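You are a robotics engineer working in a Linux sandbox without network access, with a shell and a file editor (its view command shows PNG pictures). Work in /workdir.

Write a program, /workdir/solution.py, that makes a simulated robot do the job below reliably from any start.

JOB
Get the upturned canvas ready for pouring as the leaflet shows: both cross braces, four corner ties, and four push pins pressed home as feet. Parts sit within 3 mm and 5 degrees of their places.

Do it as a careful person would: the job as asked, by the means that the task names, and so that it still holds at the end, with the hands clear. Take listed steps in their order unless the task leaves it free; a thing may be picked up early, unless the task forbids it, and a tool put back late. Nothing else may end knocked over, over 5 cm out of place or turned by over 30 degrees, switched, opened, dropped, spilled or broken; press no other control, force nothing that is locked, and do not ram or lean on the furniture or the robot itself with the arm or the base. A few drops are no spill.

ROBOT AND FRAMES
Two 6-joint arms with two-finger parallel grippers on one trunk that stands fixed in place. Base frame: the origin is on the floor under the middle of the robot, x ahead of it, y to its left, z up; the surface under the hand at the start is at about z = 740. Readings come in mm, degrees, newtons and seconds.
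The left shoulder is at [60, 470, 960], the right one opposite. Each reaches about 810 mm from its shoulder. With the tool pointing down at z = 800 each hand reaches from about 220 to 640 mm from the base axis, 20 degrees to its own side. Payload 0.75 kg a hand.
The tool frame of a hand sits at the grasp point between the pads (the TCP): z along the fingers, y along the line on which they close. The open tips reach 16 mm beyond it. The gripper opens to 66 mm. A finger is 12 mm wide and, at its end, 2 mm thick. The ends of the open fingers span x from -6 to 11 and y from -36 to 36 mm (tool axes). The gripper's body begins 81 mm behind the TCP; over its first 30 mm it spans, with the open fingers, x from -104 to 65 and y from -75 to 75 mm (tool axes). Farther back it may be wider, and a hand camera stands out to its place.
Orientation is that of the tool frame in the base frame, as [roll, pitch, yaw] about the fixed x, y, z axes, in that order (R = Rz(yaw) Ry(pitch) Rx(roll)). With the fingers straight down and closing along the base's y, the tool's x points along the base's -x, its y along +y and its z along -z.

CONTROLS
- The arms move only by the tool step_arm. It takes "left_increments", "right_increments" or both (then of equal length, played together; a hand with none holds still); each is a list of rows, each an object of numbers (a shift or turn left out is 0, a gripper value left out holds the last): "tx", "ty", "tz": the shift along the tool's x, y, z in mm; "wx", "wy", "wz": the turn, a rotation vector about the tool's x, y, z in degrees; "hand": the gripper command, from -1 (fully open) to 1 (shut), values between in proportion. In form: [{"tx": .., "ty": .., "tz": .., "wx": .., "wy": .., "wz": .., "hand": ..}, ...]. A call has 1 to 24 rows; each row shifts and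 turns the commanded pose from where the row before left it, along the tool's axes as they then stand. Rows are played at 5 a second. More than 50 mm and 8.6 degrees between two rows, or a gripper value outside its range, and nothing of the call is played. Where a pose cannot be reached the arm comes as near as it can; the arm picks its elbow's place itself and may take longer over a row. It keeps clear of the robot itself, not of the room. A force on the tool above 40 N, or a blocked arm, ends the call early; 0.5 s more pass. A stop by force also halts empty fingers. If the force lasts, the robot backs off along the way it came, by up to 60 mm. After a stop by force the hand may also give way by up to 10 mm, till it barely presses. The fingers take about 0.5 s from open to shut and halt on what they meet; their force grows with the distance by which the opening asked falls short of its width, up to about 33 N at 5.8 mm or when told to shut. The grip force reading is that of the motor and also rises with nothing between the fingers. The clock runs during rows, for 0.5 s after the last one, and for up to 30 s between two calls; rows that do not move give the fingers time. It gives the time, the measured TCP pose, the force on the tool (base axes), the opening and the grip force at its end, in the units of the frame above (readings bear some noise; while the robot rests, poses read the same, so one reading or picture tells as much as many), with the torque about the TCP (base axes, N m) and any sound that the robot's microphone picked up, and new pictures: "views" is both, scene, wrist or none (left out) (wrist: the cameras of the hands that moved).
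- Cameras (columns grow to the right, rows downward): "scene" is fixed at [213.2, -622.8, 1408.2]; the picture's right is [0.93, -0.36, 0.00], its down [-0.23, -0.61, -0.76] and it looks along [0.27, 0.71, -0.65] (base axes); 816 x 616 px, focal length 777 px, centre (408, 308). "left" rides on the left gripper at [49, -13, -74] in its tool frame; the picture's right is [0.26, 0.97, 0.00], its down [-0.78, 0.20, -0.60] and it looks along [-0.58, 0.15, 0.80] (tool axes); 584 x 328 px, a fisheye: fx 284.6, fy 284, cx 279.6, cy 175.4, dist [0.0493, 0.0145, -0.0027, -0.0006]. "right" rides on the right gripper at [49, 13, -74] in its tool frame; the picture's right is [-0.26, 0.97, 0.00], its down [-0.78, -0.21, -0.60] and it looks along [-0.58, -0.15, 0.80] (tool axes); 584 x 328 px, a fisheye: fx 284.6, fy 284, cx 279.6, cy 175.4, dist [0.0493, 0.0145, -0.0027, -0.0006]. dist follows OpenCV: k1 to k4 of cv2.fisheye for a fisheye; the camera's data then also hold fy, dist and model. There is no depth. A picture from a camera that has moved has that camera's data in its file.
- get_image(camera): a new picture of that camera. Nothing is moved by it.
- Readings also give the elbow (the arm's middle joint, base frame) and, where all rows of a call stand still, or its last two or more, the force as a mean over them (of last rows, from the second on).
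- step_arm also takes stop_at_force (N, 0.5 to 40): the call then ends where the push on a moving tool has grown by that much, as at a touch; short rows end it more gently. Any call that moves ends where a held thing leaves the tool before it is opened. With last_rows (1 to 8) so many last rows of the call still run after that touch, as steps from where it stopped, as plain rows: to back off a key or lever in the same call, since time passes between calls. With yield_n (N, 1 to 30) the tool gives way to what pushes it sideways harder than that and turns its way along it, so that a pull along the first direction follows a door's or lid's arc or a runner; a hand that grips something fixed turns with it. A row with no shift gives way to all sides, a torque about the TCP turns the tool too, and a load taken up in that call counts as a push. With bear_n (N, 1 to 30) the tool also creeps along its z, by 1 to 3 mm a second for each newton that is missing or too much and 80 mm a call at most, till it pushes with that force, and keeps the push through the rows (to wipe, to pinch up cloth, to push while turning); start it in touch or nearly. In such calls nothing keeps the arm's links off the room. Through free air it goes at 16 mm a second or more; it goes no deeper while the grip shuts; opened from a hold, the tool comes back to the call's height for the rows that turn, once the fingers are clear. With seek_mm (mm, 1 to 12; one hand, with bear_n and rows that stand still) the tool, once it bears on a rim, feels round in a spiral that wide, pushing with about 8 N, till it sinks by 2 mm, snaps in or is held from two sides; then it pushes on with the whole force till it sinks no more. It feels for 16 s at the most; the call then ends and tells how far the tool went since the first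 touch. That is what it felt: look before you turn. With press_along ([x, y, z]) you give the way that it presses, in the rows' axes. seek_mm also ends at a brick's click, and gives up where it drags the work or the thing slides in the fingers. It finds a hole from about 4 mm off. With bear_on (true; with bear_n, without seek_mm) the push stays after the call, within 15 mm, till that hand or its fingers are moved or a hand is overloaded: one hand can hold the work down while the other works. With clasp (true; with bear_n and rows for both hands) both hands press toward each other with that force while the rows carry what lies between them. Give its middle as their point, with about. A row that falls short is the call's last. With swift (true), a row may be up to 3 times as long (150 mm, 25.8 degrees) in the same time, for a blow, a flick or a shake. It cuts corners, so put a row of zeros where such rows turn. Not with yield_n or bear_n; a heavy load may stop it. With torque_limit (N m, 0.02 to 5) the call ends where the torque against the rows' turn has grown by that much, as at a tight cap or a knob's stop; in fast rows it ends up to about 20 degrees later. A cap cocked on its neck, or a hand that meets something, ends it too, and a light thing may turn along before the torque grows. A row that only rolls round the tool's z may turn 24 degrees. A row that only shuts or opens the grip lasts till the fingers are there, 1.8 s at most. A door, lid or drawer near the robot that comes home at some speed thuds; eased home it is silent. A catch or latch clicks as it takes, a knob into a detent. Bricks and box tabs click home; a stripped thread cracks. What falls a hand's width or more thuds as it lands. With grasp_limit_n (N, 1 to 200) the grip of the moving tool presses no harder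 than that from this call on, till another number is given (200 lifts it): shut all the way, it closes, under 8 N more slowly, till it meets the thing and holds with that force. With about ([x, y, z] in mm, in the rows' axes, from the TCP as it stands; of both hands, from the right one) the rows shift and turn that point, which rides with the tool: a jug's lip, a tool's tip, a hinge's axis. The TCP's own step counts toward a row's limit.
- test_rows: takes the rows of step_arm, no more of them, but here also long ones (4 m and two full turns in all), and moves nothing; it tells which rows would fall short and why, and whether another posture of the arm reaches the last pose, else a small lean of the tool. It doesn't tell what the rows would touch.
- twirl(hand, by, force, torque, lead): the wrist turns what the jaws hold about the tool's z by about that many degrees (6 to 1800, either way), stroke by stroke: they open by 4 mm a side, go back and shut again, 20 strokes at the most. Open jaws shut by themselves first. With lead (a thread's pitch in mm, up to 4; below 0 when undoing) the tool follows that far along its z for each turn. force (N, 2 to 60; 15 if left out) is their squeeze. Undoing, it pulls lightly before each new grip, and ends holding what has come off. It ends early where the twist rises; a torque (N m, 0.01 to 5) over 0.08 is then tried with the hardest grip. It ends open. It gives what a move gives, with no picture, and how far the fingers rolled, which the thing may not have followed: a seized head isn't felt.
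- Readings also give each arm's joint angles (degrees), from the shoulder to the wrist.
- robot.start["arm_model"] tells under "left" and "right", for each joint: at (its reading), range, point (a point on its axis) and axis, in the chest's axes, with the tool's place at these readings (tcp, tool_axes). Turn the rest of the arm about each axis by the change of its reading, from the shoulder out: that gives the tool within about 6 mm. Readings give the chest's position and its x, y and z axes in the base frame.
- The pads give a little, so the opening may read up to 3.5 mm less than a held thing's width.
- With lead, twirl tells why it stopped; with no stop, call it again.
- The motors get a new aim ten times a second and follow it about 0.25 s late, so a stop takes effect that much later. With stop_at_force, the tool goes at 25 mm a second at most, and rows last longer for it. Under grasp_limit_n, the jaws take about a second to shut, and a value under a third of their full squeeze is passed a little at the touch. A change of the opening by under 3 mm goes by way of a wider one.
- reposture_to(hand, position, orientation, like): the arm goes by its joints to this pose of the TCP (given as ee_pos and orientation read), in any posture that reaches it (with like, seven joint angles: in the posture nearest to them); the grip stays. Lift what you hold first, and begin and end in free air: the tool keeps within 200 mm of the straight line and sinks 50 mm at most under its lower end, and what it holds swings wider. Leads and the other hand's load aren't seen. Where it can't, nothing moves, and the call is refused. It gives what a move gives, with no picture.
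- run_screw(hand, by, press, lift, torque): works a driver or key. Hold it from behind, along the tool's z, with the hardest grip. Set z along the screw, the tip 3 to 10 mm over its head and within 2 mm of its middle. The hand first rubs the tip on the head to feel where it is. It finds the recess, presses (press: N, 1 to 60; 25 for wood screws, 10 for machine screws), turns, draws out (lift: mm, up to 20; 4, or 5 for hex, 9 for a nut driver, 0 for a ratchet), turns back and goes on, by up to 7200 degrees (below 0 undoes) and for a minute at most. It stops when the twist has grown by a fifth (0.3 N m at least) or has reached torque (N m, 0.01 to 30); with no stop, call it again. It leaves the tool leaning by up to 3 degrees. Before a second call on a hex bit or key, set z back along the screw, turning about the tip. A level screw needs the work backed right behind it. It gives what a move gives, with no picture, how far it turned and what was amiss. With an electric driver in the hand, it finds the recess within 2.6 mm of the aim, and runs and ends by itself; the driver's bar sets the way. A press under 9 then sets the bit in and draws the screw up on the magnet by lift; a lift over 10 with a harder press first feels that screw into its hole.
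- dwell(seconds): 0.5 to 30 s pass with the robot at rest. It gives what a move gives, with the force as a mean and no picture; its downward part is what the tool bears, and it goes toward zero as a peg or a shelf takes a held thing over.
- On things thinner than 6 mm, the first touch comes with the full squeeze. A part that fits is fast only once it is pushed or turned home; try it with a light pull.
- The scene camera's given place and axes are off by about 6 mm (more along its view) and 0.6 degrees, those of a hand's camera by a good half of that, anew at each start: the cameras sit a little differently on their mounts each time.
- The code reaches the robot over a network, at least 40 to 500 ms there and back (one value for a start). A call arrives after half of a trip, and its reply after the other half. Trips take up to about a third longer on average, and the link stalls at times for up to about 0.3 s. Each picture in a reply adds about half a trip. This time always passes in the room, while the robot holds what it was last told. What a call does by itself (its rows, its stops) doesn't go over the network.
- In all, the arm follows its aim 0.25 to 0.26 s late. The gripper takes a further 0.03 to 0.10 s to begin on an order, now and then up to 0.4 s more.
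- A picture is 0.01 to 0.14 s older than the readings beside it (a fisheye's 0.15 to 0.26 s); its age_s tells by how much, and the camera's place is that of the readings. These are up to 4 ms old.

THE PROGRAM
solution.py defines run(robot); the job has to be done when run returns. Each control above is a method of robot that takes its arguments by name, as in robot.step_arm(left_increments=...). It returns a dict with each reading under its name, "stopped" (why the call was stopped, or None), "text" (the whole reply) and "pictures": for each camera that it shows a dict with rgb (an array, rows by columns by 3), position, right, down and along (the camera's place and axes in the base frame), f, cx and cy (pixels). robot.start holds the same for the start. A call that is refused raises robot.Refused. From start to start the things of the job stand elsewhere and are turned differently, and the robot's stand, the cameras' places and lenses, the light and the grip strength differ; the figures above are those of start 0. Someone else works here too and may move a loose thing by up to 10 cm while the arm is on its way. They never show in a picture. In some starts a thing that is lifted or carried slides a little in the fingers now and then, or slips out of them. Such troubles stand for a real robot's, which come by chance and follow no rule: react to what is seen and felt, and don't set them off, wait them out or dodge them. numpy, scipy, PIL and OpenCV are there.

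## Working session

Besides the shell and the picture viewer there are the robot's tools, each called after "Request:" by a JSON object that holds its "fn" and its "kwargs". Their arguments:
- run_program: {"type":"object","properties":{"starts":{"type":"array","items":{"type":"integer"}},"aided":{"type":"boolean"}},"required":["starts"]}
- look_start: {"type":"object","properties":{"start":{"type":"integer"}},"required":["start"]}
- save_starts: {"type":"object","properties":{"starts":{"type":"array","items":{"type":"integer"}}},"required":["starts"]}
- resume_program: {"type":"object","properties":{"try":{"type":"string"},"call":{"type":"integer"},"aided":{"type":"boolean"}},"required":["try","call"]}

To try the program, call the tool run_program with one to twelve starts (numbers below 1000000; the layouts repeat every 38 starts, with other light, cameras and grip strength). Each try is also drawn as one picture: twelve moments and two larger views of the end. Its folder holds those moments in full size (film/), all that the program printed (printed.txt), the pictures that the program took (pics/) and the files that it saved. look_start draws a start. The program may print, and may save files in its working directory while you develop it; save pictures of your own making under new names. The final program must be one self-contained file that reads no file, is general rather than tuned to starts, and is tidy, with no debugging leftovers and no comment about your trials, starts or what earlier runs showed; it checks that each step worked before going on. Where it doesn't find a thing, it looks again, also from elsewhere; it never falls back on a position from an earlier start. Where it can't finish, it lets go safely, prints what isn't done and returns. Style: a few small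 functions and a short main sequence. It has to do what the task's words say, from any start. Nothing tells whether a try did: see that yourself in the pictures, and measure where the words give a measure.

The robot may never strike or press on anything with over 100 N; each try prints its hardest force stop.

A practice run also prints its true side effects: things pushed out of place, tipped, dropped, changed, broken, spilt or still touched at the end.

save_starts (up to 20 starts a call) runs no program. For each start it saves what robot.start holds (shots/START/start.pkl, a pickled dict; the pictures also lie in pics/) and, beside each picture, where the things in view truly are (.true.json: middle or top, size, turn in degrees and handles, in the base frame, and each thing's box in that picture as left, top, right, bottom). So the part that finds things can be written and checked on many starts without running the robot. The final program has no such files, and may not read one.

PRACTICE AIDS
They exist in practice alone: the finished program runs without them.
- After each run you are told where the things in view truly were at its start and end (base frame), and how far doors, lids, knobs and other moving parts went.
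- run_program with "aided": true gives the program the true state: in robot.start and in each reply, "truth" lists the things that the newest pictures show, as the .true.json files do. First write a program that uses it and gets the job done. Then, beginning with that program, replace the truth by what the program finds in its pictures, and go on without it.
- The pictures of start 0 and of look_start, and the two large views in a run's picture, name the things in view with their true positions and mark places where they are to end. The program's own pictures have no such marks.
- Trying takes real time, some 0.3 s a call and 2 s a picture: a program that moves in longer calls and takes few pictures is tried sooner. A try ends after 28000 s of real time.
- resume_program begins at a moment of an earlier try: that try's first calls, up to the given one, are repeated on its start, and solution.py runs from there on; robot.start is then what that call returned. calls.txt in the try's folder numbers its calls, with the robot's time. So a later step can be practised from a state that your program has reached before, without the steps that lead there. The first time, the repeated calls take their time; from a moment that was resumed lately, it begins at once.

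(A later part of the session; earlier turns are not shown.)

```bash
cd /workdir && cat src/a_geo.py src/d_arm.py src/e_bench.py
```

```text
"""Get an upturned canvas ready for pouring: two cross braces, four corner ties, four push pins.

Lengths are in mm and angles in degrees. A pose is a 4x4 matrix, in the base frame unless said otherwise.
"""
import contextlib
import copy
import functools
import itertools
from dataclasses import dataclass

import cv2
import numpy as np
from scipy.optimize import least_squares
from scipy.spatial.transform import Rotation

# ---------------------------------------------------------------- poses

UP = np.array([0., 0., 1.])
DOWN = np.diag([-1., 1., -1.])  # tool axes with the fingers straight down


def rot(axis, degrees):
    c, s = np.cos(np.radians(degrees)), np.sin(np.radians(degrees))
    if axis == 'x':
        return np.array([[1, 0, 0], [0, c, -s], [0, s, c]])
    if axis == 'y':
        return np.array([[c, 0, s], [0, 1, 0], [-s, 0, c]])
    return np.array([[c, -s, 0], [s, c, 0], [0, 0, 1]])


def frame(axes=np.eye(3), at=(0, 0, 0)):
    pose = np.eye(4)
    pose[:3, :3], pose[:3, 3] = axes, at
    return pose


def shift(x=0., y=0., z=0.):
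    return frame(at=(x, y, z))


def flat(x, y, z, yaw):
    return frame(rot('z', yaw), (x, y, z))


def yaw_of(pose):
    return np.degrees(np.arctan2(pose[1, 0], pose[0, 0]))


def inv(pose):
    return frame(pose[:3, :3].T, -pose[:3, :3].T @ pose[:3, 3])


def apply(pose, points):
    return np.asarray(points, float) @ pose[:3, :3].T + pose[:3, 3]


def twist(six):
    """The pose with this shift and rotation vector."""
    return frame(cv2.Rodrigues(np.radians(np.asarray(six[3:], float)))[0], six[:3])


def untwist(pose):
    return np.r_[pose[:3, 3], Rotation.from_matrix(pose[:3, :3]).as_rotvec(degrees=True)]


def norm(vectors):
    return np.linalg.norm(vectors, axis=-1)


def unit(vectors):
    return vectors / (norm(vectors)[..., None] + 1e-12)


def angle(a, b):
    return np.degrees(np.arccos(np.clip(unit(a) @ unit(b), -1, 1)))


# ---------------------------------------------------------------- arm kinematics

SIDES = {'left': 1, 'right': -1}
UPPER_ARM, FOREARM, WRIST_TO_TCP, ELBOW_OFFSET = 305.94, 300., 199.7, 11.31


def shoulder(side):
    return np.array([60., 470. * side, 960.])


def forward(side, q):
    base = rot('z', q[0])
    forearm = base @ rot('y', q[1] + q[2] - 90)
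    wrist = shoulder(side) + base @ rot('y', q[1] + ELBOW_OFFSET)[:, 2] * UPPER_ARM + forearm[:, 0] * FOREARM
    axes = forearm @ rot('x', q[3]) @ rot('y', q[4] + 90) @ rot('z', q[5])
    return frame(axes, wrist + axes[:, 2] * WRIST_TO_TCP)


def inverse(side, pose):
    """Joint angles for a pose; one that is out of reach gives a straight elbow."""
    reach = pose[:3, 3] - WRIST_TO_TCP * pose[:3, 2] - shoulder(side)
    length = np.clip(norm(reach), 50, UPPER_ARM + FOREARM - .1)
    rise = np.degrees(np.arccos((UPPER_ARM ** 2 + length ** 2 - FOREARM ** 2) / (2 * UPPER_ARM * length)))
    bend = np.degrees(np.arccos((length ** 2 - UPPER_ARM ** 2 - FOREARM ** 2) / (2 * UPPER_ARM * FOREARM)))
    q = [np.degrees(np.arctan2(reach[1], reach[0])), angle(reach, UP) - rise - ELBOW_OFFSET, bend + ELBOW_OFFSET]
    m = (rot('z', q[0]) @ rot('y', q[1] + q[2] - 90)).T @ pose[:3, :3] @ rot('y', -90)
    wrist = np.arctan2(m[1, 0], -m[2, 0]), np.arccos(np.clip(m[0, 0], -1, 1)), np.arctan2(m[0, 1], m[0, 2])
    return np.array([*q, *np.degrees(wrist)])


# ---------------------------------------------------------------- one arm

# Expected size of an arm's errors: joint offsets, their sine and cosine parts, pose of its base, pose of its camera.
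ERROR_SPREAD = np.array([1.2, 1.5, 1.5, 4, 4, 4] + [.4] * 12 + [15] * 3 + [.4] * 3 + [3] * 3 + [.35] * 3)
DEAD_BAND = np.array([.35, .8, .35, .15, .12, .4])  # how far a joint's command leads it before it moves
STIFFNESS = np.array([1.7, 4.4, 4.5, 1., 1.2, .18])  # N m per degree
WIDE, FINGERTIP = 66., (PAD_X, 0, TIP_Z)


class Trouble(Exception):
    """A step did not go as planned."""


class Arm:
    def __init__(self, robot, name):
        self.robot, self.name, self.side = robot, name, SIDES[name]
        self.errors = np.zeros(len(ERROR_SPREAD))
        self.grip, self.parked, self.snapped = -1., False, False
        self.balances = [white_balance(robot.start['pictures'][name]['rgb'])]
        self.read(robot.start)
        self.aim = self.q
        self.mount = inv(self.reading) @ camera_pose(robot.start['pictures'][name])

    def read(self, reply):
        axes = Rotation.from_euler('xyz', reply[self.name + '_orientation'], degrees=True).as_matrix()
        self.reading = frame(axes, reply[self.name + '_ee_pos'])
        self.q = inverse(self.side, self.reading)
        self.snapped |= 'snap' in reply['text']
        self.opening, self.force = reply[self.name + '_width'], np.array(reply[self.name + '_contact_force'])

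    def true(self, reading, errors=None):
        """Where the tool is at this reading."""
        e = self.errors if errors is None else errors
        q = inverse(self.side, reading)
        bent = q + e[:6] + e[6:12] * np.sin(np.radians(q)) + e[12:18] * np.cos(np.radians(q))
        return twist(e[18:24]) @ forward(self.side, bent) @ inv(forward(self.side, q)) @ reading

    def joints(self, pose):
        """The joint readings at which the tool is truly at this pose."""
        e = self.errors
        q = bent = inverse(self.side, inv(twist(e[18:24])) @ pose)
        for _ in range(3):
            q = bent - e[:6] - e[6:12] * np.sin(np.radians(q)) - e[12:18] * np.cos(np.radians(q))
        return np.r_[q[:5], (q[5] + 180) % 360 - 180]

    def camera(self, reading, errors):
        return self.true(reading, errors) @ self.mount @ twist(errors[24:])

    @property
    def pose(self):
        return self.true(self.reading)

    @property
    def loaded(self):
        return self.grip == 1 and self.opening > 7

    def rows(self, waypoints, step, rest):
        poses, q = [forward(self.side, self.aim)], self.aim
        for goal in waypoints:
            for n in itertools.count(1):
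                leg = [forward(self.side, at) for at in np.linspace(q, goal, n + 1)]
                moves = np.array([untwist(inv(a) @ b) for a, b in zip(leg, leg[1:])])
                if norm(moves[:, :3]).max() <= step and norm(moves[:, 3:]).max() <= 8:
                    break
            poses, q = poses + leg[1:], goal
        poses += poses[-1:] * rest
        return [dict(zip(('tx', 'ty', 'tz', 'wx', 'wy', 'wz'), untwist(inv(a) @ b).round(4).tolist()), hand=self.grip)
                for a, b in zip(poses, poses[1:])]

    def play(self, waypoints, step=25, rest=0, touching=False):
        """Aim the joints through these angles, in rows of at most step mm."""
        rows = self.rows(waypoints, step, rest)
        for first in range(0, len(rows), 24):
            try:
                reply = self.robot.step_arm(**{self.name + '_increments': rows[first:first + 24]})
            except self.robot.Refused as refusal:
                raise Trouble(str(refusal))
            self.read(reply)
            if reply['stopped']:
                self.aim = self.q
                raise Trouble(reply['stopped'])
        self.aim = waypoints[-1] if len(waypoints) else self.aim
        if not touching:
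            self.aim = self.q + np.clip(self.aim - self.q, -DEAD_BAND, DEAD_BAND)
        note(h=self.name, aim=self.aim, q=self.q, pose=self.pose, force=self.force)  # DBG

    def follow(self, waypoints, step=25, **options):
        """Go through these joint angles, with every joint's aim leading by its dead band."""
        moves = np.diff([self.q, *waypoints], axis=0)
        leads = .85 * DEAD_BAND * np.tanh(6 * moves / (norm(moves)[:, None] + 1))
        ahead = [q - .8 * move + lead if k == 0 else q + lead
                 for q, move, lead in zip(waypoints, moves, leads) if norm(move) > .05 for k in (0, 1)]
        self.play(ahead, step, **options)

    def move(self, pose, step=15, **options):
        self.follow([self.joints(pose)], step, **options)

    def jacobian(self, point):
        """How a point of the tool moves (x, y, z) and how the tool yaws, per degree of each joint."""
        pose, nudged = self.pose, [self.true(forward(self.side, self.q + d)) for d in np.eye(6) * .01]
        return np.array([self.miss(other, point, pose) for other in nudged]).T / .01

    def miss(self, goal, point, pose=None):
        pose = self.pose if pose is None else pose
        return np.r_[apply(goal, point) - apply(pose, point), untwist(goal @ inv(pose))[5]]

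    def steer(self, point, way):
        """The change of aim that moves a point by x, y, z and yaw: by the free-running wrist, and the shoulder to sink."""
        slopes, change = self.jacobian(point), np.zeros(6)
        change[[1, 3, 4, 5]] = np.linalg.solve(slopes[:, [1, 3, 4, 5]], way)
        if change[1] < 0 or way[2] >= 0:
            change[1], change[3:] = 0, np.linalg.solve(slopes[[0, 1, 3], 3:], np.delete(way, 2))
        return change / max(1, abs(change).max() / 4)

    def glide(self, goal, point=FINGERTIP, level=1., pace=2., gain=.6, tries=14):
        """Ease a point of the tool down to a pose, to within level of it sideways. Gives False if it is held up."""
        stalls, shoulder_joint = 0, np.eye(6)[1]
        for _ in range(tries):
            miss, before, lead = self.miss(goal, point), self.q[1], (self.aim - self.q)[1]
            note(glide=miss, force=self.force, lead=self.aim - self.q)  # DBG
            aside, height = norm(miss[:2]), -miss[2]
            if aside < level and height < 1:
                return True
            sink = min(.7 * height, pace) * (height >= 1) * (.4 if aside > level + height / 3 else 1)
            change = self.steer(point, np.r_[gain * miss[:2], -sink, gain * miss[3]])
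            slack = max(0, .6 * DEAD_BAND[1] - lead) if sink else min(0, .3 * DEAD_BAND[1] - lead)
            self.play([self.aim + change + slack * shoulder_joint], 5, touching=True)
            stalls = (stalls + 1) * (self.q[1] - before < .45 * change[1])
            if stalls > 1 and (self.aim - self.q)[1] > DEAD_BAND[1] + .3 and self.force[2] > 4:
                break
        return self.miss(goal, point)[2] > -1

    def press(self, point, force, way=np.zeros(4)):
        """Bear down harder on a point of the tool by this force, as it moves this way."""
        torque = -np.degrees(self.jacobian(point)[2]) / 1000 * force
        self.play([self.aim + torque / STIFFNESS + self.steer(point, way)], 2.5, touching=True)

    def settle(self, goal, point=FINGERTIP, level=.5, height=1., turn=1., yaw=None, tries=20):
        """Bring a point of the tool to within level and height (mm) and turn (degrees) of a pose."""
        stuck = np.zeros(6)
        for k in range(tries):
            miss = apply(goal, point) - apply(self.pose, point)
            twisted = untwist(goal @ inv(self.pose))[3:]
            note(settle=k, miss=np.r_[miss, twisted], q=self.q, lead=self.aim - self.q, level=level)  # DBG
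            leaning, turned = norm(twisted[:2]) > turn, abs(twisted[2]) > (yaw or turn)
            if norm(miss[:2]) < level and abs(miss[2]) < height and not leaning and not turned:
                return True
            need, slopes = self.joints(goal) - self.q, self.jacobian(point)[:3]
            if not leaning and norm(miss) < 4:
                need[3:] = 0, 0, twisted[2] / self.pose[2, 2] * turned
            if abs(miss[2]) < height / 2:
                need[:3] = np.insert(np.linalg.solve(slopes[:2, [0, 2]], (miss - slopes[:, 3:] @ need[3:])[:2]), 1, 0)
            else:
                need[:3] = np.linalg.solve(slopes[:, :3], miss - slopes[:, 3:] @ need[3:])
            active = abs(need) > np.r_[.4 * level / norm(slopes.T[:3]), .15, .15, .05]
            way, before = np.sign(need) * active, self.q
            free_play = np.maximum(.75 * DEAD_BAND - way * (self.aim - self.q), 0)
            relax = .3 * (self.q - self.aim) * ~active
            self.play([self.aim + way * (free_play + .75 * abs(need) + .04 * stuck) + relax], step=4, touching=k > 0)
            stuck = np.minimum(stuck + 1, 3) * active * (way * (self.q - before) < .25 * abs(need))
        return False

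    def ease(self):
        """Stop pushing: aim at where the arm is."""
        self.play([self.q], touching=True)

    def fingers(self, opening):
        self.grip = float(np.clip(1 - 2 * opening / WIDE, -1, 1))
        self.play([], rest=3)

    def wait(self, seconds):
        self.read(self.robot.dwell(seconds=seconds))

    def photo(self):
        picture = self.robot.get_image(camera=self.name)['pictures'][self.name]
        if len(self.balances) < 15:
            self.balances.append(white_balance(picture['rgb']))
        note(look=self.name, pose=self.pose, camera=self.camera(self.reading, self.errors), gains=np.median(self.balances, 0), opening=self.opening, reading=self.reading)  # DBG
        return View(picture, self.camera(self.reading, self.errors), np.median(self.balances, 0))

    def look(self, margin=6):
        return self.photo().past_fingers(self.pose, self.opening, margin)


# ---------------------------------------------------------------- what stands where, and moving clear of it

GRID, GRID_CENTRE, GRID_HALF = 2., shift(460, 60, 0), (320, 520)  # maps of the bench: step, middle and extent
BOARD_HALF, HOLDER, HOLDER_HALF = (135, 265, 3), shift(0, 244, 8.5), (100, 18, 5.5)
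LEAFLET_HALF, LEAFLET_SLOPE = (152, 210, 1), 61.
BODY_FRONT, BODY_TOP = 178., 832.  # the robot keeps its hands out of this corner
CLEAR_SIGHT = unit(np.array([0, -.3, 1]))  # where a hand's camera looks past the fingers, in its own axes


def box_corners(pose, half):
    return apply(pose, np.array(list(itertools.product((-1, 1), repeat=3))) * half)


def box_skin(pose, half, step):
    """Points all over the faces of a box."""
    spans = [np.linspace(-h, h, 2 + int(2 * h / step)) for h in half]
    faces = [np.meshgrid(*[span[[0, -1]] if i == k else span for i, span in enumerate(spans)]) for k in range(3)]
    return apply(pose, np.vstack([np.reshape(face, (3, -1)).T for face in faces]))


@functools.lru_cache
def hand_points(opening):
    """Points on the fingers, the two camera housings, the body and the wrist, in the tool frame."""
    points = []
    for finger in finger_corners(opening):
        for low, high, n in zip(finger, finger[1:], (16, 2, 2, 3)):
            sections = np.linspace(low, high, n)
            points.append(np.linspace(sections[:, [0, 1, 0, 2]], sections[:, [2, 3, 1, 3]], 5).reshape(-1, 3))
    blocks = [((54, 0, -86), (11, 26, 11)), ((-79, 0, -119), (27, 24, 21)), ((0, 0, -91), (33, 75, 13)),
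              ((0, 0, -170), (35, 35, 65))]
    return np.vstack(points + [box_skin(shift(*middle), half, 15) for middle, half in blocks])


def cells(points):
    """Rows and columns of points in the maps."""
    at = np.clip(points[..., :2] - GRID_CENTRE[:2, 3] + GRID_HALF, 0, np.multiply(2, GRID_HALF)) / GRID + .5
    return at[..., 1].astype(int), at[..., 0].astype(int)


def cell_place(col, row):
    return np.array([col, row]) * GRID - GRID_HALF + GRID_CENTRE[:2, 3]


@dataclass(eq=False)
class Part:
    kind: str
    pose: np.ndarray
    studied: bool = False

    def box(self, grow=0):
        return self.pose, np.add(HALF_SIZE[self.kind], grow)


class Bench:
    """The arms, and all that is known of the things on the table."""

    def __init__(self, robot):
        self.arms = [Arm(robot, name) for name in SIDES]
        self.canvas = self.board = self.leaflet = None
        self.cloth = np.full(np.add(cells(np.full(2, 1e4)), 1), TABLE, 'f4')
        self.loose, self.fitted, self.failed_holds, self.troubles = [], [], [], []
        self.surveyed, self.unchecked = False, None
        self.redraw()

    def variation(self):
        """0, 1 or -1: changes with every trouble, so that things are looked for from other angles."""
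        return (0, 1, -1)[len(self.troubles) % 3]

    def fitted_parts(self):
        return [Part(slot.kind, self.canvas @ slot.pose) for slot in self.fitted]

    def boxes(self, but):
        boxes = [part.box() for part in self.loose + self.fitted_parts() if part is not but]
        if self.canvas is not None:
            for side in (self.canvas @ frame(rot('z', turn)) for turn in range(0, 360, 90)):
                boxes.append((side @ shift(HOLE, 0, -1), (CANVAS_HALF - HOLE, CANVAS_HALF, 1)))
                boxes += [(side @ shift(HOLE, y, 4), (3, 3, 4)) for y in (-PEG, PEG)]
        if self.board is not None:
            boxes += [(self.board, BOARD_HALF), (self.board @ HOLDER, HOLDER_HALF)]
        return boxes + ([] if self.leaflet is None else [(self.leaflet, LEAFLET_HALF)])

    def redraw(self, but=None):
        """Map the heights of everything but one part, as they are and widened by several margins."""
        heights = self.cloth.copy()
        for box in self.boxes(but):
            points = box_skin(*box, 1.4)
            np.maximum.at(heights, cells(points), points[:, 2].astype('f4'))
        self.heights = {margin: cv2.dilate(heights, disc(margin / GRID)) for margin in (0, 2, 6, 14)}

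    def headroom(self, points, margin):
        return (points[:, 2] - self.heights[margin][cells(points)]).min()


def strain(arm, pose, opening=WIDE):
    """How awkward a pose is for an arm: 0 is easy, infinite is out of reach or too near the robot's own body."""
    q = arm.joints(pose)
    spare = np.array([q[2] - 38, q[4] - 16, 120 - q[4], 2 * (69.5 - q[1]), 135 - abs(q[3]), 3 * (170 - abs(q[5])), 22])
    if spare.min() >= 0 and pose[0, 3] < BODY_FRONT + 220:
        hand = apply(forward(arm.side, q), hand_points(opening))
        spare[-1] = 3 * np.maximum(hand[:, 0] - BODY_FRONT, hand[:, 2] - BODY_TOP).min()
    return np.inf if spare.min() < 0 else (np.maximum(1 - spare / 22, 0) ** 2).sum() * 6


def travel(bench, arm, goal, load=np.zeros((0, 3)), **options):
    """Go up, across and down to a pose, as low as is clear. The other arm first gets out of the way."""
    for other in bench.arms:
        if other is not arm:
            park(bench, other)
    arm.parked = False
    cross(bench, arm, goal, load, **options)


def cross(bench, arm, goal, load=np.zeros((0, 3)), **options):
    body = np.vstack([hand_points(round(arm.opening)), hand_points(round(WIDE * (1 - arm.grip) / 2)), load])
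    for level in np.arange(TABLE + 32, TABLE + 200, 8):
        ends = [arm.joints(shift(z=max(0, level - apply(pose, body)[:, 2].min())) @ pose) for pose in (arm.pose, goal)]
        way = np.linspace(*ends, 2 + int(np.abs((ends[1] - ends[0]) * [1, 1, 1, .4, .4, .2]).max()))
        if all(bench.headroom(apply(arm.true(forward(arm.side, q)), body), 14) > 10 for q in way):
            break
    dbg('cross', arm.name, level, ends[1])
    arm.follow([*ends, arm.joints(goal)], 30 if len(load) else 42, **options)


def park(bench, arm):
    if not arm.parked:
        cross(bench, arm, frame(DOWN, (290, 510 * arm.side, 960)))
        arm.parked = True


def aimed(bench, arm, target, lean, sideways, roll, distance, floor=0.):
    """A pose that shows a target in the clear part of the picture, drawn back as far as reach and room ask."""
    out = target - shoulder(arm.side)
    axes = rot('z', np.degrees(np.arctan2(out[1], out[0]))) @ rot('y', -lean) @ rot('x', sideways) @ DOWN @ rot('z', roll)
    pose = frame(axes, target - axes @ apply(arm.mount, distance * CLEAR_SIGHT))
    pose[2, 3] = max(pose[2, 3], floor)
    for _ in range(80):
        if bench.headroom(apply(pose, hand_points(WIDE)), 14) < 12:
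            pose[2, 3] += 4
        elif arm.joints(pose)[2] < 45:
            pose[:2, 3] -= 5 * unit(out[:2])
    return pose
```

```bash
cd /workdir && cat src/b_view.py src/c_parts.py src/f_cal.py
```

```text
# ---------------------------------------------------------------- pictures

PAD_X, TIP_Z = 2.5, 16.  # middle of a finger's end in the tool frame
# Sections through a finger: z, half width, distance of the inner and the outer face from the tip's pad.
FINGER = np.array([[16, 4.5, 0, 2], [-36, 24.5, 2.6, 24], [-45, 28, 3, 27], [-54, 24, 3.5, 27], [-70, 22, 8, 27]])


def finger_corners(opening):
    """Corners of the sections of both fingers in the tool frame."""
    return np.array([[[[PAD_X + sx * half, sy * (opening / 2 + y), z] for sx in (-1, 1) for y in (inner, outer)]
                      for z, half, inner, outer in FINGER] for sy in (-1, 1)])


def camera_pose(picture):
    u, _, v = np.linalg.svd(np.array([picture['right'], picture['down'], picture['along']]).T)
    return frame(u @ v, picture['position'])


def white_balance(rgb):
    """Channel gains that make the greyish parts of a picture grey."""
    pixels, gains = rgb[::3, ::3].reshape(-1, 3), np.ones(3)
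    pixels = pixels[(pixels.min(1) > 50) & (pixels.max(1) < 240)]
    for evenness in (.65, .8, .88):
        grey = (pixels * gains)[(pixels * gains).min(1) > evenness * (pixels * gains).max(1)]
        if len(grey) > 50:
            gains /= np.median(grey / grey.mean(1, keepdims=True), 0)
    return gains


def sample(image, uv):
    uv = np.atleast_2d(uv).astype('f4')
    values = cv2.remap(image, uv if uv.ndim == 3 else uv[None], None, cv2.INTER_LINEAR)
    return values if uv.ndim == 3 else values[0]


class View:
    """A picture of a hand camera, with the camera's pose and a mask of the pixels that nothing known hides."""

    def __init__(self, picture, camera, gains):
        self.camera = camera
        self.focal, self.centre = np.array([picture['f'], picture['fy']]), np.array([picture['cx'], picture['cy']])
        self.lens = np.r_[np.asarray(picture['dist'])[::-1], 1]
        r, g, b = cv2.split(cv2.GaussianBlur((picture['rgb'] * gains).astype('f4'), (0, 0), .7))
        self.colour = np.dstack([r + g + b + 30, r - g, g - b])
        self.light = self.colour[..., 0]
        self.red, self.yellow = (r - g) / self.light, (g - b) / self.light
        self.clear = np.ones(r.shape, 'f4')

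    def project(self, points):
        p = apply(inv(self.camera), points)
        r = norm(p[..., :2]) + 1e-9
        t = np.arctan2(r, p[..., 2])
        return p[..., :2] * (t * np.polyval(self.lens, np.minimum(t * t, 2.2)) / r)[..., None] * self.focal + self.centre

    def rays(self, uv):
        d = (uv - self.centre) / self.focal
        t = r = norm(d)[..., None] + 1e-9
        for _ in range(8):
            t = r / np.polyval(self.lens, t * t)
        return np.concatenate([d / r * np.sin(t), np.cos(t)], -1) @ self.camera[:3, :3].T

    def sees(self, points):
        return sample(self.clear, self.project(points)) > .99

    def plan(self, image, pose, half, step):
        """The image as it lies on the x-y plane of a pose."""
        return sample((image * self.clear).astype('f4'), self.project(apply(pose, lattice(half, step))))

    def without(self, solids, margin=3, where=True):
        """This view with convex solids, each given by its corners, masked out."""
        hidden = np.zeros(self.clear.shape, 'u1')
        for corners in solids:
            if apply(inv(self.camera), corners)[:, 2].max() < 0:
                continue
            a, b = np.triu_indices(len(corners), 1)
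            outline = self.project(np.linspace(corners[a], corners[b], 5).reshape(-1, 3))
            cv2.fillConvexPoly(hidden, cv2.convexHull(outline.round().astype('i4')), 1)
        view = copy.copy(self)
        view.clear = self.clear * (1 - cv2.dilate(hidden, disc(margin)) * where)
        return view

    def past_fingers(self, tool, opening, margin=6):
        grey = ((np.hypot(self.red, self.yellow) < .045 + 6 / self.light) & (self.light < 400)).astype('u1')
        grey = cv2.morphologyEx(cv2.morphologyEx(grey, cv2.MORPH_CLOSE, disc(1)), cv2.MORPH_OPEN, disc(1))
        fingers = apply(tool, finger_corners(opening))
        return self.without([finger[i:i + 2].reshape(-1, 3) for finger in fingers for i in range(len(FINGER) - 1)],
                            margin, cv2.dilate(grey, disc(2)))


def lattice(half, step):
    """Points of the x-y plane round the origin, by row (y) and column (x)."""
    x, y = np.meshgrid(*[np.arange(-h, h + .01, step) for h in half])
    return np.dstack([x, y, 0 * x])


def disc(radius):
    return cv2.getStructuringElement(cv2.MORPH_ELLIPSE, (2 * int(radius) + 1,) * 2)


# ---------------------------------------------------------------- fitting edges to a picture
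# A row of edges holds a point, the edge's direction, the way across it, and how light, red and yellow change that way.

ANY, DARKER, LESS_RED, PALER, YELLOWER = (0, 0, 0), (-1, 0, 0), (0, -6, 0), (0, -5, -5), (0, -3, 3)


def line_edges(a, b, across, change, step=3):
    a, b = np.array(a, float), np.array(b, float)
    n = max(1, round(norm(b - a) / step))
    return [[*(a + (b - a) * (i + .5) / n), *unit(b - a), *across, *change] for i in range(n)]


def arc_edges(centre, radius, angles, change):
    x, y, z = centre
    return [[x + radius * c, y + radius * s, z, -s, c, 0, c, s, 0, *change]
            for c, s in zip(np.cos(np.radians(angles)), np.sin(np.radians(angles)))]


def turned_edges(edges, angles):
    edges = np.array(edges)
    return np.vstack([np.hstack([(edges[:, :9].reshape(-1, 3) @ rot('z', a).T).reshape(-1, 9), edges[:, 9:]])
                      for a in angles])


def find_edges(view, pose, edges, reach):
    """Search across each edge. Gives the pixels found, the normals, the distances (nan: none) and which are in view."""
    points = edges[:, :3]
    uv, ahead, beside = (view.project(apply(pose, points + .1 * d)) for d in (0, edges[:, 3:6], edges[:, 6:9]))
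    along = unit(ahead - uv)
    normal = along[:, ::-1] * [1, -1]
    normal *= np.sign(((beside - uv) * normal).sum(1))[:, None]
    steps = np.arange(-reach - 1.5, reach + 1.6, .5)
    track = uv[:, None] + normal[:, None] * steps[:, None]
    colour = sum(sample(view.colour, track + k * along[:, None]) for k in (-1.5, 0, 1.5))
    clear = sample(view.clear, track) > .99
    change = (colour[:, 4:] - colour[:, :-4]) / (colour[..., 0].max(1)[:, None, None] + 1)
    score = np.where(edges[:, 9:].any(1)[:, None], (change * edges[:, None, 9:]).sum(2), norm(change * [1, 4, 4]))
    score *= clear[:, 4:] & clear[:, :-4]
    steps = steps[2:-2]
    peaks = (score[:, 1:-1] >= np.maximum(score[:, :-2], score[:, 2:])) & (np.minimum(score[:, :-2], score[:, 2:]) > 0)
    best = np.argmax((score * np.exp(-.5 * (steps / reach) ** 2))[:, 1:-1] * peaks, 1) + 1
    before, peak, after = (score[np.arange(len(best)), best + k] for k in (-1, 0, 1))
    offset = steps[best] + .25 * (before - after) / np.minimum(before - 2 * peak + after, -1e-6)
    seen = clear[:, len(steps) // 2 + 2]
    offset[~(seen & (peak > .07) & peaks.any(1))] = np.nan
    return uv + normal * offset[:, None], normal, offset, seen


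@dataclass
class Fit:
    pose: np.ndarray
    information: np.ndarray
    matched: int
    seen: int

    @property
    def share(self):
        return self.matched / max(self.seen, 20)


def fit_edges(views, edges_at, guess, spread, reaches=(8, 5, 3, 2, 2)):
    """The pose near a guess, which is off by about spread along and about its own axes, that fits the pictures."""
    pose, prior = guess, np.diag(1 / np.square(spread))
    for reach in reaches:
        searches = [(view, edges[:, :3], *find_edges(view, pose, edges, reach))
                    for view in views for edges in [edges_at(view, pose)]]
        for width in np.maximum(.5, reach / np.array([3, 4.5, 6])):
            misses = np.hstack([((view.project([apply(pose @ nudge, points) for nudge in NUDGES]) - found) * normal).sum(2)
                                for view, points, found, normal, _, _ in searches])
            misses = misses[:, np.isfinite(misses[0])]
            slopes = (misses[1:] - misses[0]) * 1e3
            weighted = slopes / (width + misses[0] ** 2 / width) ** 2
            information = weighted @ slopes.T
            pull = weighted @ misses[0] + prior @ untwist(inv(guess) @ pose)
            pose = pose @ twist(-np.linalg.solve(information + prior, pull))
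    offsets, seen = np.hstack([find_edges(view, pose, edges_at(view, pose), 2)[2:] for view in views])
    return Fit(pose, information, int((abs(offsets) < 1.2).sum()), int(seen.sum()))


NUDGES = [twist(d) for d in np.vstack([np.zeros(6), np.eye(6) * 1e-3])]

# ---------------------------------------------------------------- the canvas

TABLE, BOARD, FRAME_TOP = 740., 746., 764.  # heights
CANVAS_HALF, WOOD_OUTER, WOOD_INNER, NOTCH_END, NOTCH_HALF = 110.3, 101., 73.9, 89.85, 10.2
HOLE, PEG = 92., 40.  # pilot holes lie at (HOLE, HOLE) and pegs at (HOLE, PEG), mirrored all round
QUARTERS = (0, 90, 180, 270)
CANVAS_MARKS = turned_edges(line_edges((WOOD_OUTER, -99, 0), (WOOD_OUTER, 99, 0), (1, 0, 0), PALER, 2)
                            + arc_edges((HOLE, HOLE, 0), 4.6, range(0, 360, 24), (1, -3, 0)), QUARTERS)
CANVAS_RIMS = turned_edges(line_edges((CANVAS_HALF, -106, 0), (CANVAS_HALF, 106, 0), (1, 0, 0), DARKER, 5)
                           + line_edges((NOTCH_END, -8, 0), (NOTCH_END, 8, 0), (-1, 0, 0), ANY)
                           + [edge for s in (-1, 1) for edge in
                              line_edges((WOOD_INNER, 13 * s, 0), (WOOD_INNER, 71 * s, 0), (-1, 0, 0), ANY)
                              + line_edges((76, NOTCH_HALF * s, 0), (88, NOTCH_HALF * s, 0), (0, -s, 0), ANY)], QUARTERS)


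def facing(view, pose, rims):
    """How squarely the wall under each rim faces the camera; below zero it is hidden."""
    return (unit(apply(inv(pose), view.camera[:3, 3]) - rims[:, :3]) * rims[:, 6:9]).sum(1)


def canvas_edges(view, pose):
    """The marks on the frame, and those rims that can't be taken for the foot of their wall."""
    wall = facing(view, pose, CANVAS_RIMS)
    return np.vstack([CANVAS_MARKS, CANVAS_RIMS[(wall < .01) | (wall > .35) & ~CANVAS_RIMS[:, 9:].any(1)]])


def fit_canvas(view, guess, spread, reaches=(8, 5, 3, 2, 2)):
    return fit_edges([view], canvas_edges, guess, spread, reaches)


def spot_canvas(view, near, span, yaws):
    """A rough pose: where the ring of pale wood lies, within span of a pose."""
    out = abs(lattice((120, 120), 4)).max(2)
    ring = ((out > WOOD_INNER) & (out < WOOD_OUTER)).astype('f4')
    wood = np.exp(-((view.red - .06) / .05) ** 2 - ((view.yellow - .11) / .05) ** 2) - .2
    found = []
    for yaw in yaws:
        plane = near @ frame(rot('z', yaw))
        match = cv2.matchTemplate(view.plan(wood, plane, [120 + span] * 2, 4), ring - ring.mean(), cv2.TM_CCORR)
        _, score, _, (col, row) = cv2.minMaxLoc(match)
        found.append((score, plane @ shift(4 * col - span, 4 * row - span)))
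    return max(found, key=lambda item: item[0])[1]


# ---------------------------------------------------------------- braces and ties

BAR_WIDTH, TIE_HOLE = 20., (HOLE - PEG) / np.sqrt(2)
HALF_SIZE = {'lower brace': (89.5, 10, 5), 'upper brace': (89.5, 10, 5), 'tie': (48.8, 10, 4.5), 'pin': (9, 9, 15)}


def bar_outline(kind):
    """The rim of a bar's top face, and the marks on that face."""
    x, y, z = np.subtract(HALF_SIZE[kind], (0, .3 * (kind != 'tie'), 0))
    r = 9 if kind == 'tie' else .5
    gap = NOTCH_HALF + 1 if kind == 'lower brace' else 0
    rim = line_edges((x, r - y, z), (x, y - r, z), (1, 0, 0), LESS_RED, 1)
    for s in (-1, 1):
        rim += line_edges((gap, s * y, z), (x - r, s * y, z), (0, s, 0), LESS_RED, 2)
        if kind == 'tie':
            rim += arc_edges((x - r, s * (y - r), z), r, s * np.arange(7, 90, 12), LESS_RED)
    marks = {'tie': arc_edges((TIE_HOLE, 0, z), 3.2, range(0, 360, 15), (1, 0, 0)),
             'lower brace': line_edges((NOTCH_HALF, -8, z), (NOTCH_HALF, 8, z), (1, 0, 0), ANY, 2), 'upper brace': rim[:1]}
    return turned_edges(rim, (0, 180)), turned_edges(marks[kind], (0, 180))


OUTLINES = {kind: bar_outline(kind) for kind in ('lower brace', 'upper brace', 'tie')}


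def bar_edges(kind, view, pose):
    """A bar's marks and its outline in the picture: the rim, or the foot where the side is in view."""
    outline, marks = OUTLINES[kind][0].copy(), OUTLINES[kind][1]
    outline[facing(view, pose, outline) > 0, 2] *= -1
    return np.vstack([outline, marks])


def fit_bar(kind, views, guess, spread, reaches):
    return fit_edges(views, functools.partial(bar_edges, kind), guess, spread, reaches)


# ---------------------------------------------------------------- push pins
# A pin's frame lies in the middle of its red body, with z from the needle to the head.

PIN_PROFILE = np.array([[-14.61, 0], [-14.6, 8.5], [-14.3, 8.82], [-11.7, 8.82], [-7.25, 6.12], [7.3, 6.12],
                        [10.95, 8.38], [13.4, 8.38], [14.6, 7.75], [14.61, 0]])  # z, radius
NEEDLE_TIP, PIN_HEAD = -23.5 * UP, 14.5 * UP


def pin_edges(change, view, pose):
    """A pin's outline in the picture: the lines where its faces turn away, and the arcs of its rims between them."""
    eye, (z, r) = apply(inv(pose), view.camera[:3, 3]), PIN_PROFILE.T
    facing_eye, slopes, edges = np.degrees(np.arctan2(eye[1], eye[0])), np.diff(r) / np.diff(z), []
    away = np.degrees(np.arccos(np.clip((r[1:] + slopes * (eye[2] - z[1:])) / norm(eye[:2]), -1, 1)))
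    for k, side in itertools.product(range(1, len(z) - 1), (-1, 1)):
        if slopes[k - 1] > slopes[k]:
            angles = [facing_eye + side * a for a in range(4, 180, 8) if (a < away[k - 1]) != (a < away[k])]
            edges += arc_edges((0, 0, z[k]), r[k], angles, change)
        if 0 < away[k] < 180:
            out = rot('z', facing_eye + side * away[k])[:, 0]
            edges += line_edges(r[k] * out + z[k] * UP, r[k + 1] * out + z[k + 1] * UP, out, change, 1.3)
    edges, levels = np.array(edges), np.linspace(z[1], z[-2], 30)[:, None, None]
    crossings = eye + (edges[:, :3] - eye) * (levels - eye[2]) / (edges[:, 2:3] - eye[2] + 1e-9)
    return edges[(norm(crossings[..., :2]) > np.interp(crossings[..., 2], z, r) - .15).all(0)]


def fit_pin(views, guess, spread, reaches):
    """Find a pin's outline by its colour, then place it finely by its contrast."""
    rough = fit_edges(views, functools.partial(pin_edges, YELLOWER), guess, spread, reaches)
    fine = fit_edges(views, functools.partial(pin_edges, ANY), rough.pose, np.multiply(spread, .6), (2, 2))
    return fine if rough.share > .3 else rough


def pin_pose(centre, azimuth, tilt):
    return frame(rot('z', azimuth) @ rot('y', tilt), centre)


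def unrolled(pose):
    """The same pin, with its y axis level."""
    return pin_pose(pose[:3, 3], np.degrees(np.arctan2(pose[1, 2], pose[0, 2])), angle(pose[:3, 2], UP))


def needle_sign(view, pose):
    """How much a thin ridge stands out where the needle would be."""
    across = unit(np.cross(pose[:3, 2], pose[:3, 3] - view.camera[:3, 3]))
    axis = apply(pose, np.outer(np.arange(-21, -15, .5), UP))
    uv = view.project(axis[:, None] + np.arange(-4, 4.1, .25)[:, None] * across)
    usable = (sample(view.clear, uv) > .99).all(1)
    if angle(pose[:3, 2], view.camera[:3, 3] - axis[-1]) < 90:
        usable &= (sample(view.red, uv) < .2).all(1)
    if usable.sum() < 4:
        return 0
    strip = np.log(sample(view.light, uv)[usable])
    left, middle, right = strip[:, :-14], strip[:, 7:-7], strip[:, 14:]
    ridge = middle - np.clip(middle, np.minimum(left, right), np.maximum(left, right))
    return np.median(abs(ridge), 0).max()


# ---------------------------------------------------------------- calibrating the arms on the canvas

# Tool attitudes for calibration: lean away from the shoulder, lean sideways, roll, camera's distance.
CALIBRATION_VIEWS = [(0, 0, 0, 270), (20, 20, -50, 200), (25, 0, -110, 240), (40, -10, -155, 190), (15, -25, -40, 180),
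                     (10, 25, 30, 190), (25, -15, 80, 170), (40, 10, 150, 210), (15, 0, 0, 150)]


def solve_errors(arms, shots, canvas):
    """Fit the arms' errors and the canvas's place to the shots. Gives that place and the worst misfit."""
    def unpack(x):
        return flat(x[0], x[1], FRAME_TOP, x[2]), dict(zip(arms, x[3:].reshape(len(arms), -1) * ERROR_SPREAD))

    def misfits(x):
        place, errors = unpack(x)
        return np.concatenate([weight @ untwist(inv(seen) @ inv(arm.camera(reading, errors[arm])) @ place)
                               for arm, reading, seen, weight, _ in shots] + [x[3:]])

    first = np.concatenate([canvas[:2, 3], [yaw_of(canvas)]] + [arm.errors / ERROR_SPREAD for arm in arms])
    result = least_squares(misfits, first, max_nfev=4, x_scale=100.)
    canvas, errors = unpack(result.x)
    for arm in arms:
        arm.errors = errors[arm]
    return canvas, np.abs(result.fun).max()


def past_parts(view, parts):
    return view.without([box_corners(part.pose @ shift(x), np.array(HALF_SIZE[part.kind]) / [4, 1, 1])
                         for part in parts for x in np.linspace(-.75, .75, 4) * HALF_SIZE[part.kind][0]], 1)


def search_canvas(view, near, fitted=()):
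    """The canvas in a picture, close to a pose or else anywhere round it; None if it isn't there."""
    for span, yaws in ((48, (-5, 0, 5)), (160, range(-42, 43, 6))):
        fits = []
        for rough in [spot_canvas(view, near @ shift(z=dz), span, yaws) for dz in (0, -15, 15)]:
            bare = past_parts(view, [Part(slot.kind, rough @ slot.pose) for slot in fitted])
            fits.append(fit_canvas(bare, rough, [20] * 3 + [6] * 3, (20, 12, 12, 8, 6, 4, 3, 2, 2)))
        fit = max(fits, key=lambda fit: fit.matched)
        dbg('calshot', fit.matched, fit.share, untwist(fit.pose))
        if fit.matched > 180 and fit.share > .75:
            return fit
    return None


def calibrate(bench):
    """Look at the canvas from many sides, to place it and to learn the arms' errors. Gives the views."""
    canvas, shots, worst = shift(z=FRAME_TOP) @ GRID_CENTRE @ shift(-25, -60), [], np.inf
    for arm in bench.arms:
        arm.errors = 0 * arm.errors
    for arm, attitude in itertools.product(bench.arms, CALIBRATION_VIEWS + bench.variation() * np.array([0, 5, 12, 20])):
        pose = aimed(bench, arm, canvas[:3, 3], *attitude, floor=FRAME_TOP + 90)
        if strain(arm, pose) == np.inf:
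            dbg('skip', attitude, arm.joints(pose))
            continue
        travel(bench, arm, pose, rest=1)
        view = arm.look(margin=12)
        fit = search_canvas(view, canvas)
        if fit:
            noise = np.linalg.inv(fit.information) * 4 + np.diag(np.square([.4] * 3 + [.12] * 3))
            shots.append((arm, arm.reading, inv(view.camera) @ fit.pose, np.linalg.cholesky(np.linalg.inv(noise)).T, view))
            canvas, worst = solve_errors(bench.arms, shots, canvas)
    dbg('cal', untwist(canvas), worst, len(shots))
    if worst > 6 or min(sum(shot[0] is arm for shot in shots) for arm in bench.arms) < 5:
        raise Trouble('the canvas was not seen well enough')
    for arm, reading, _, _, view in shots:
        view.camera = arm.camera(reading, arm.errors)
    bench.canvas = canvas
    return [shot[-1] for shot in shots]
```

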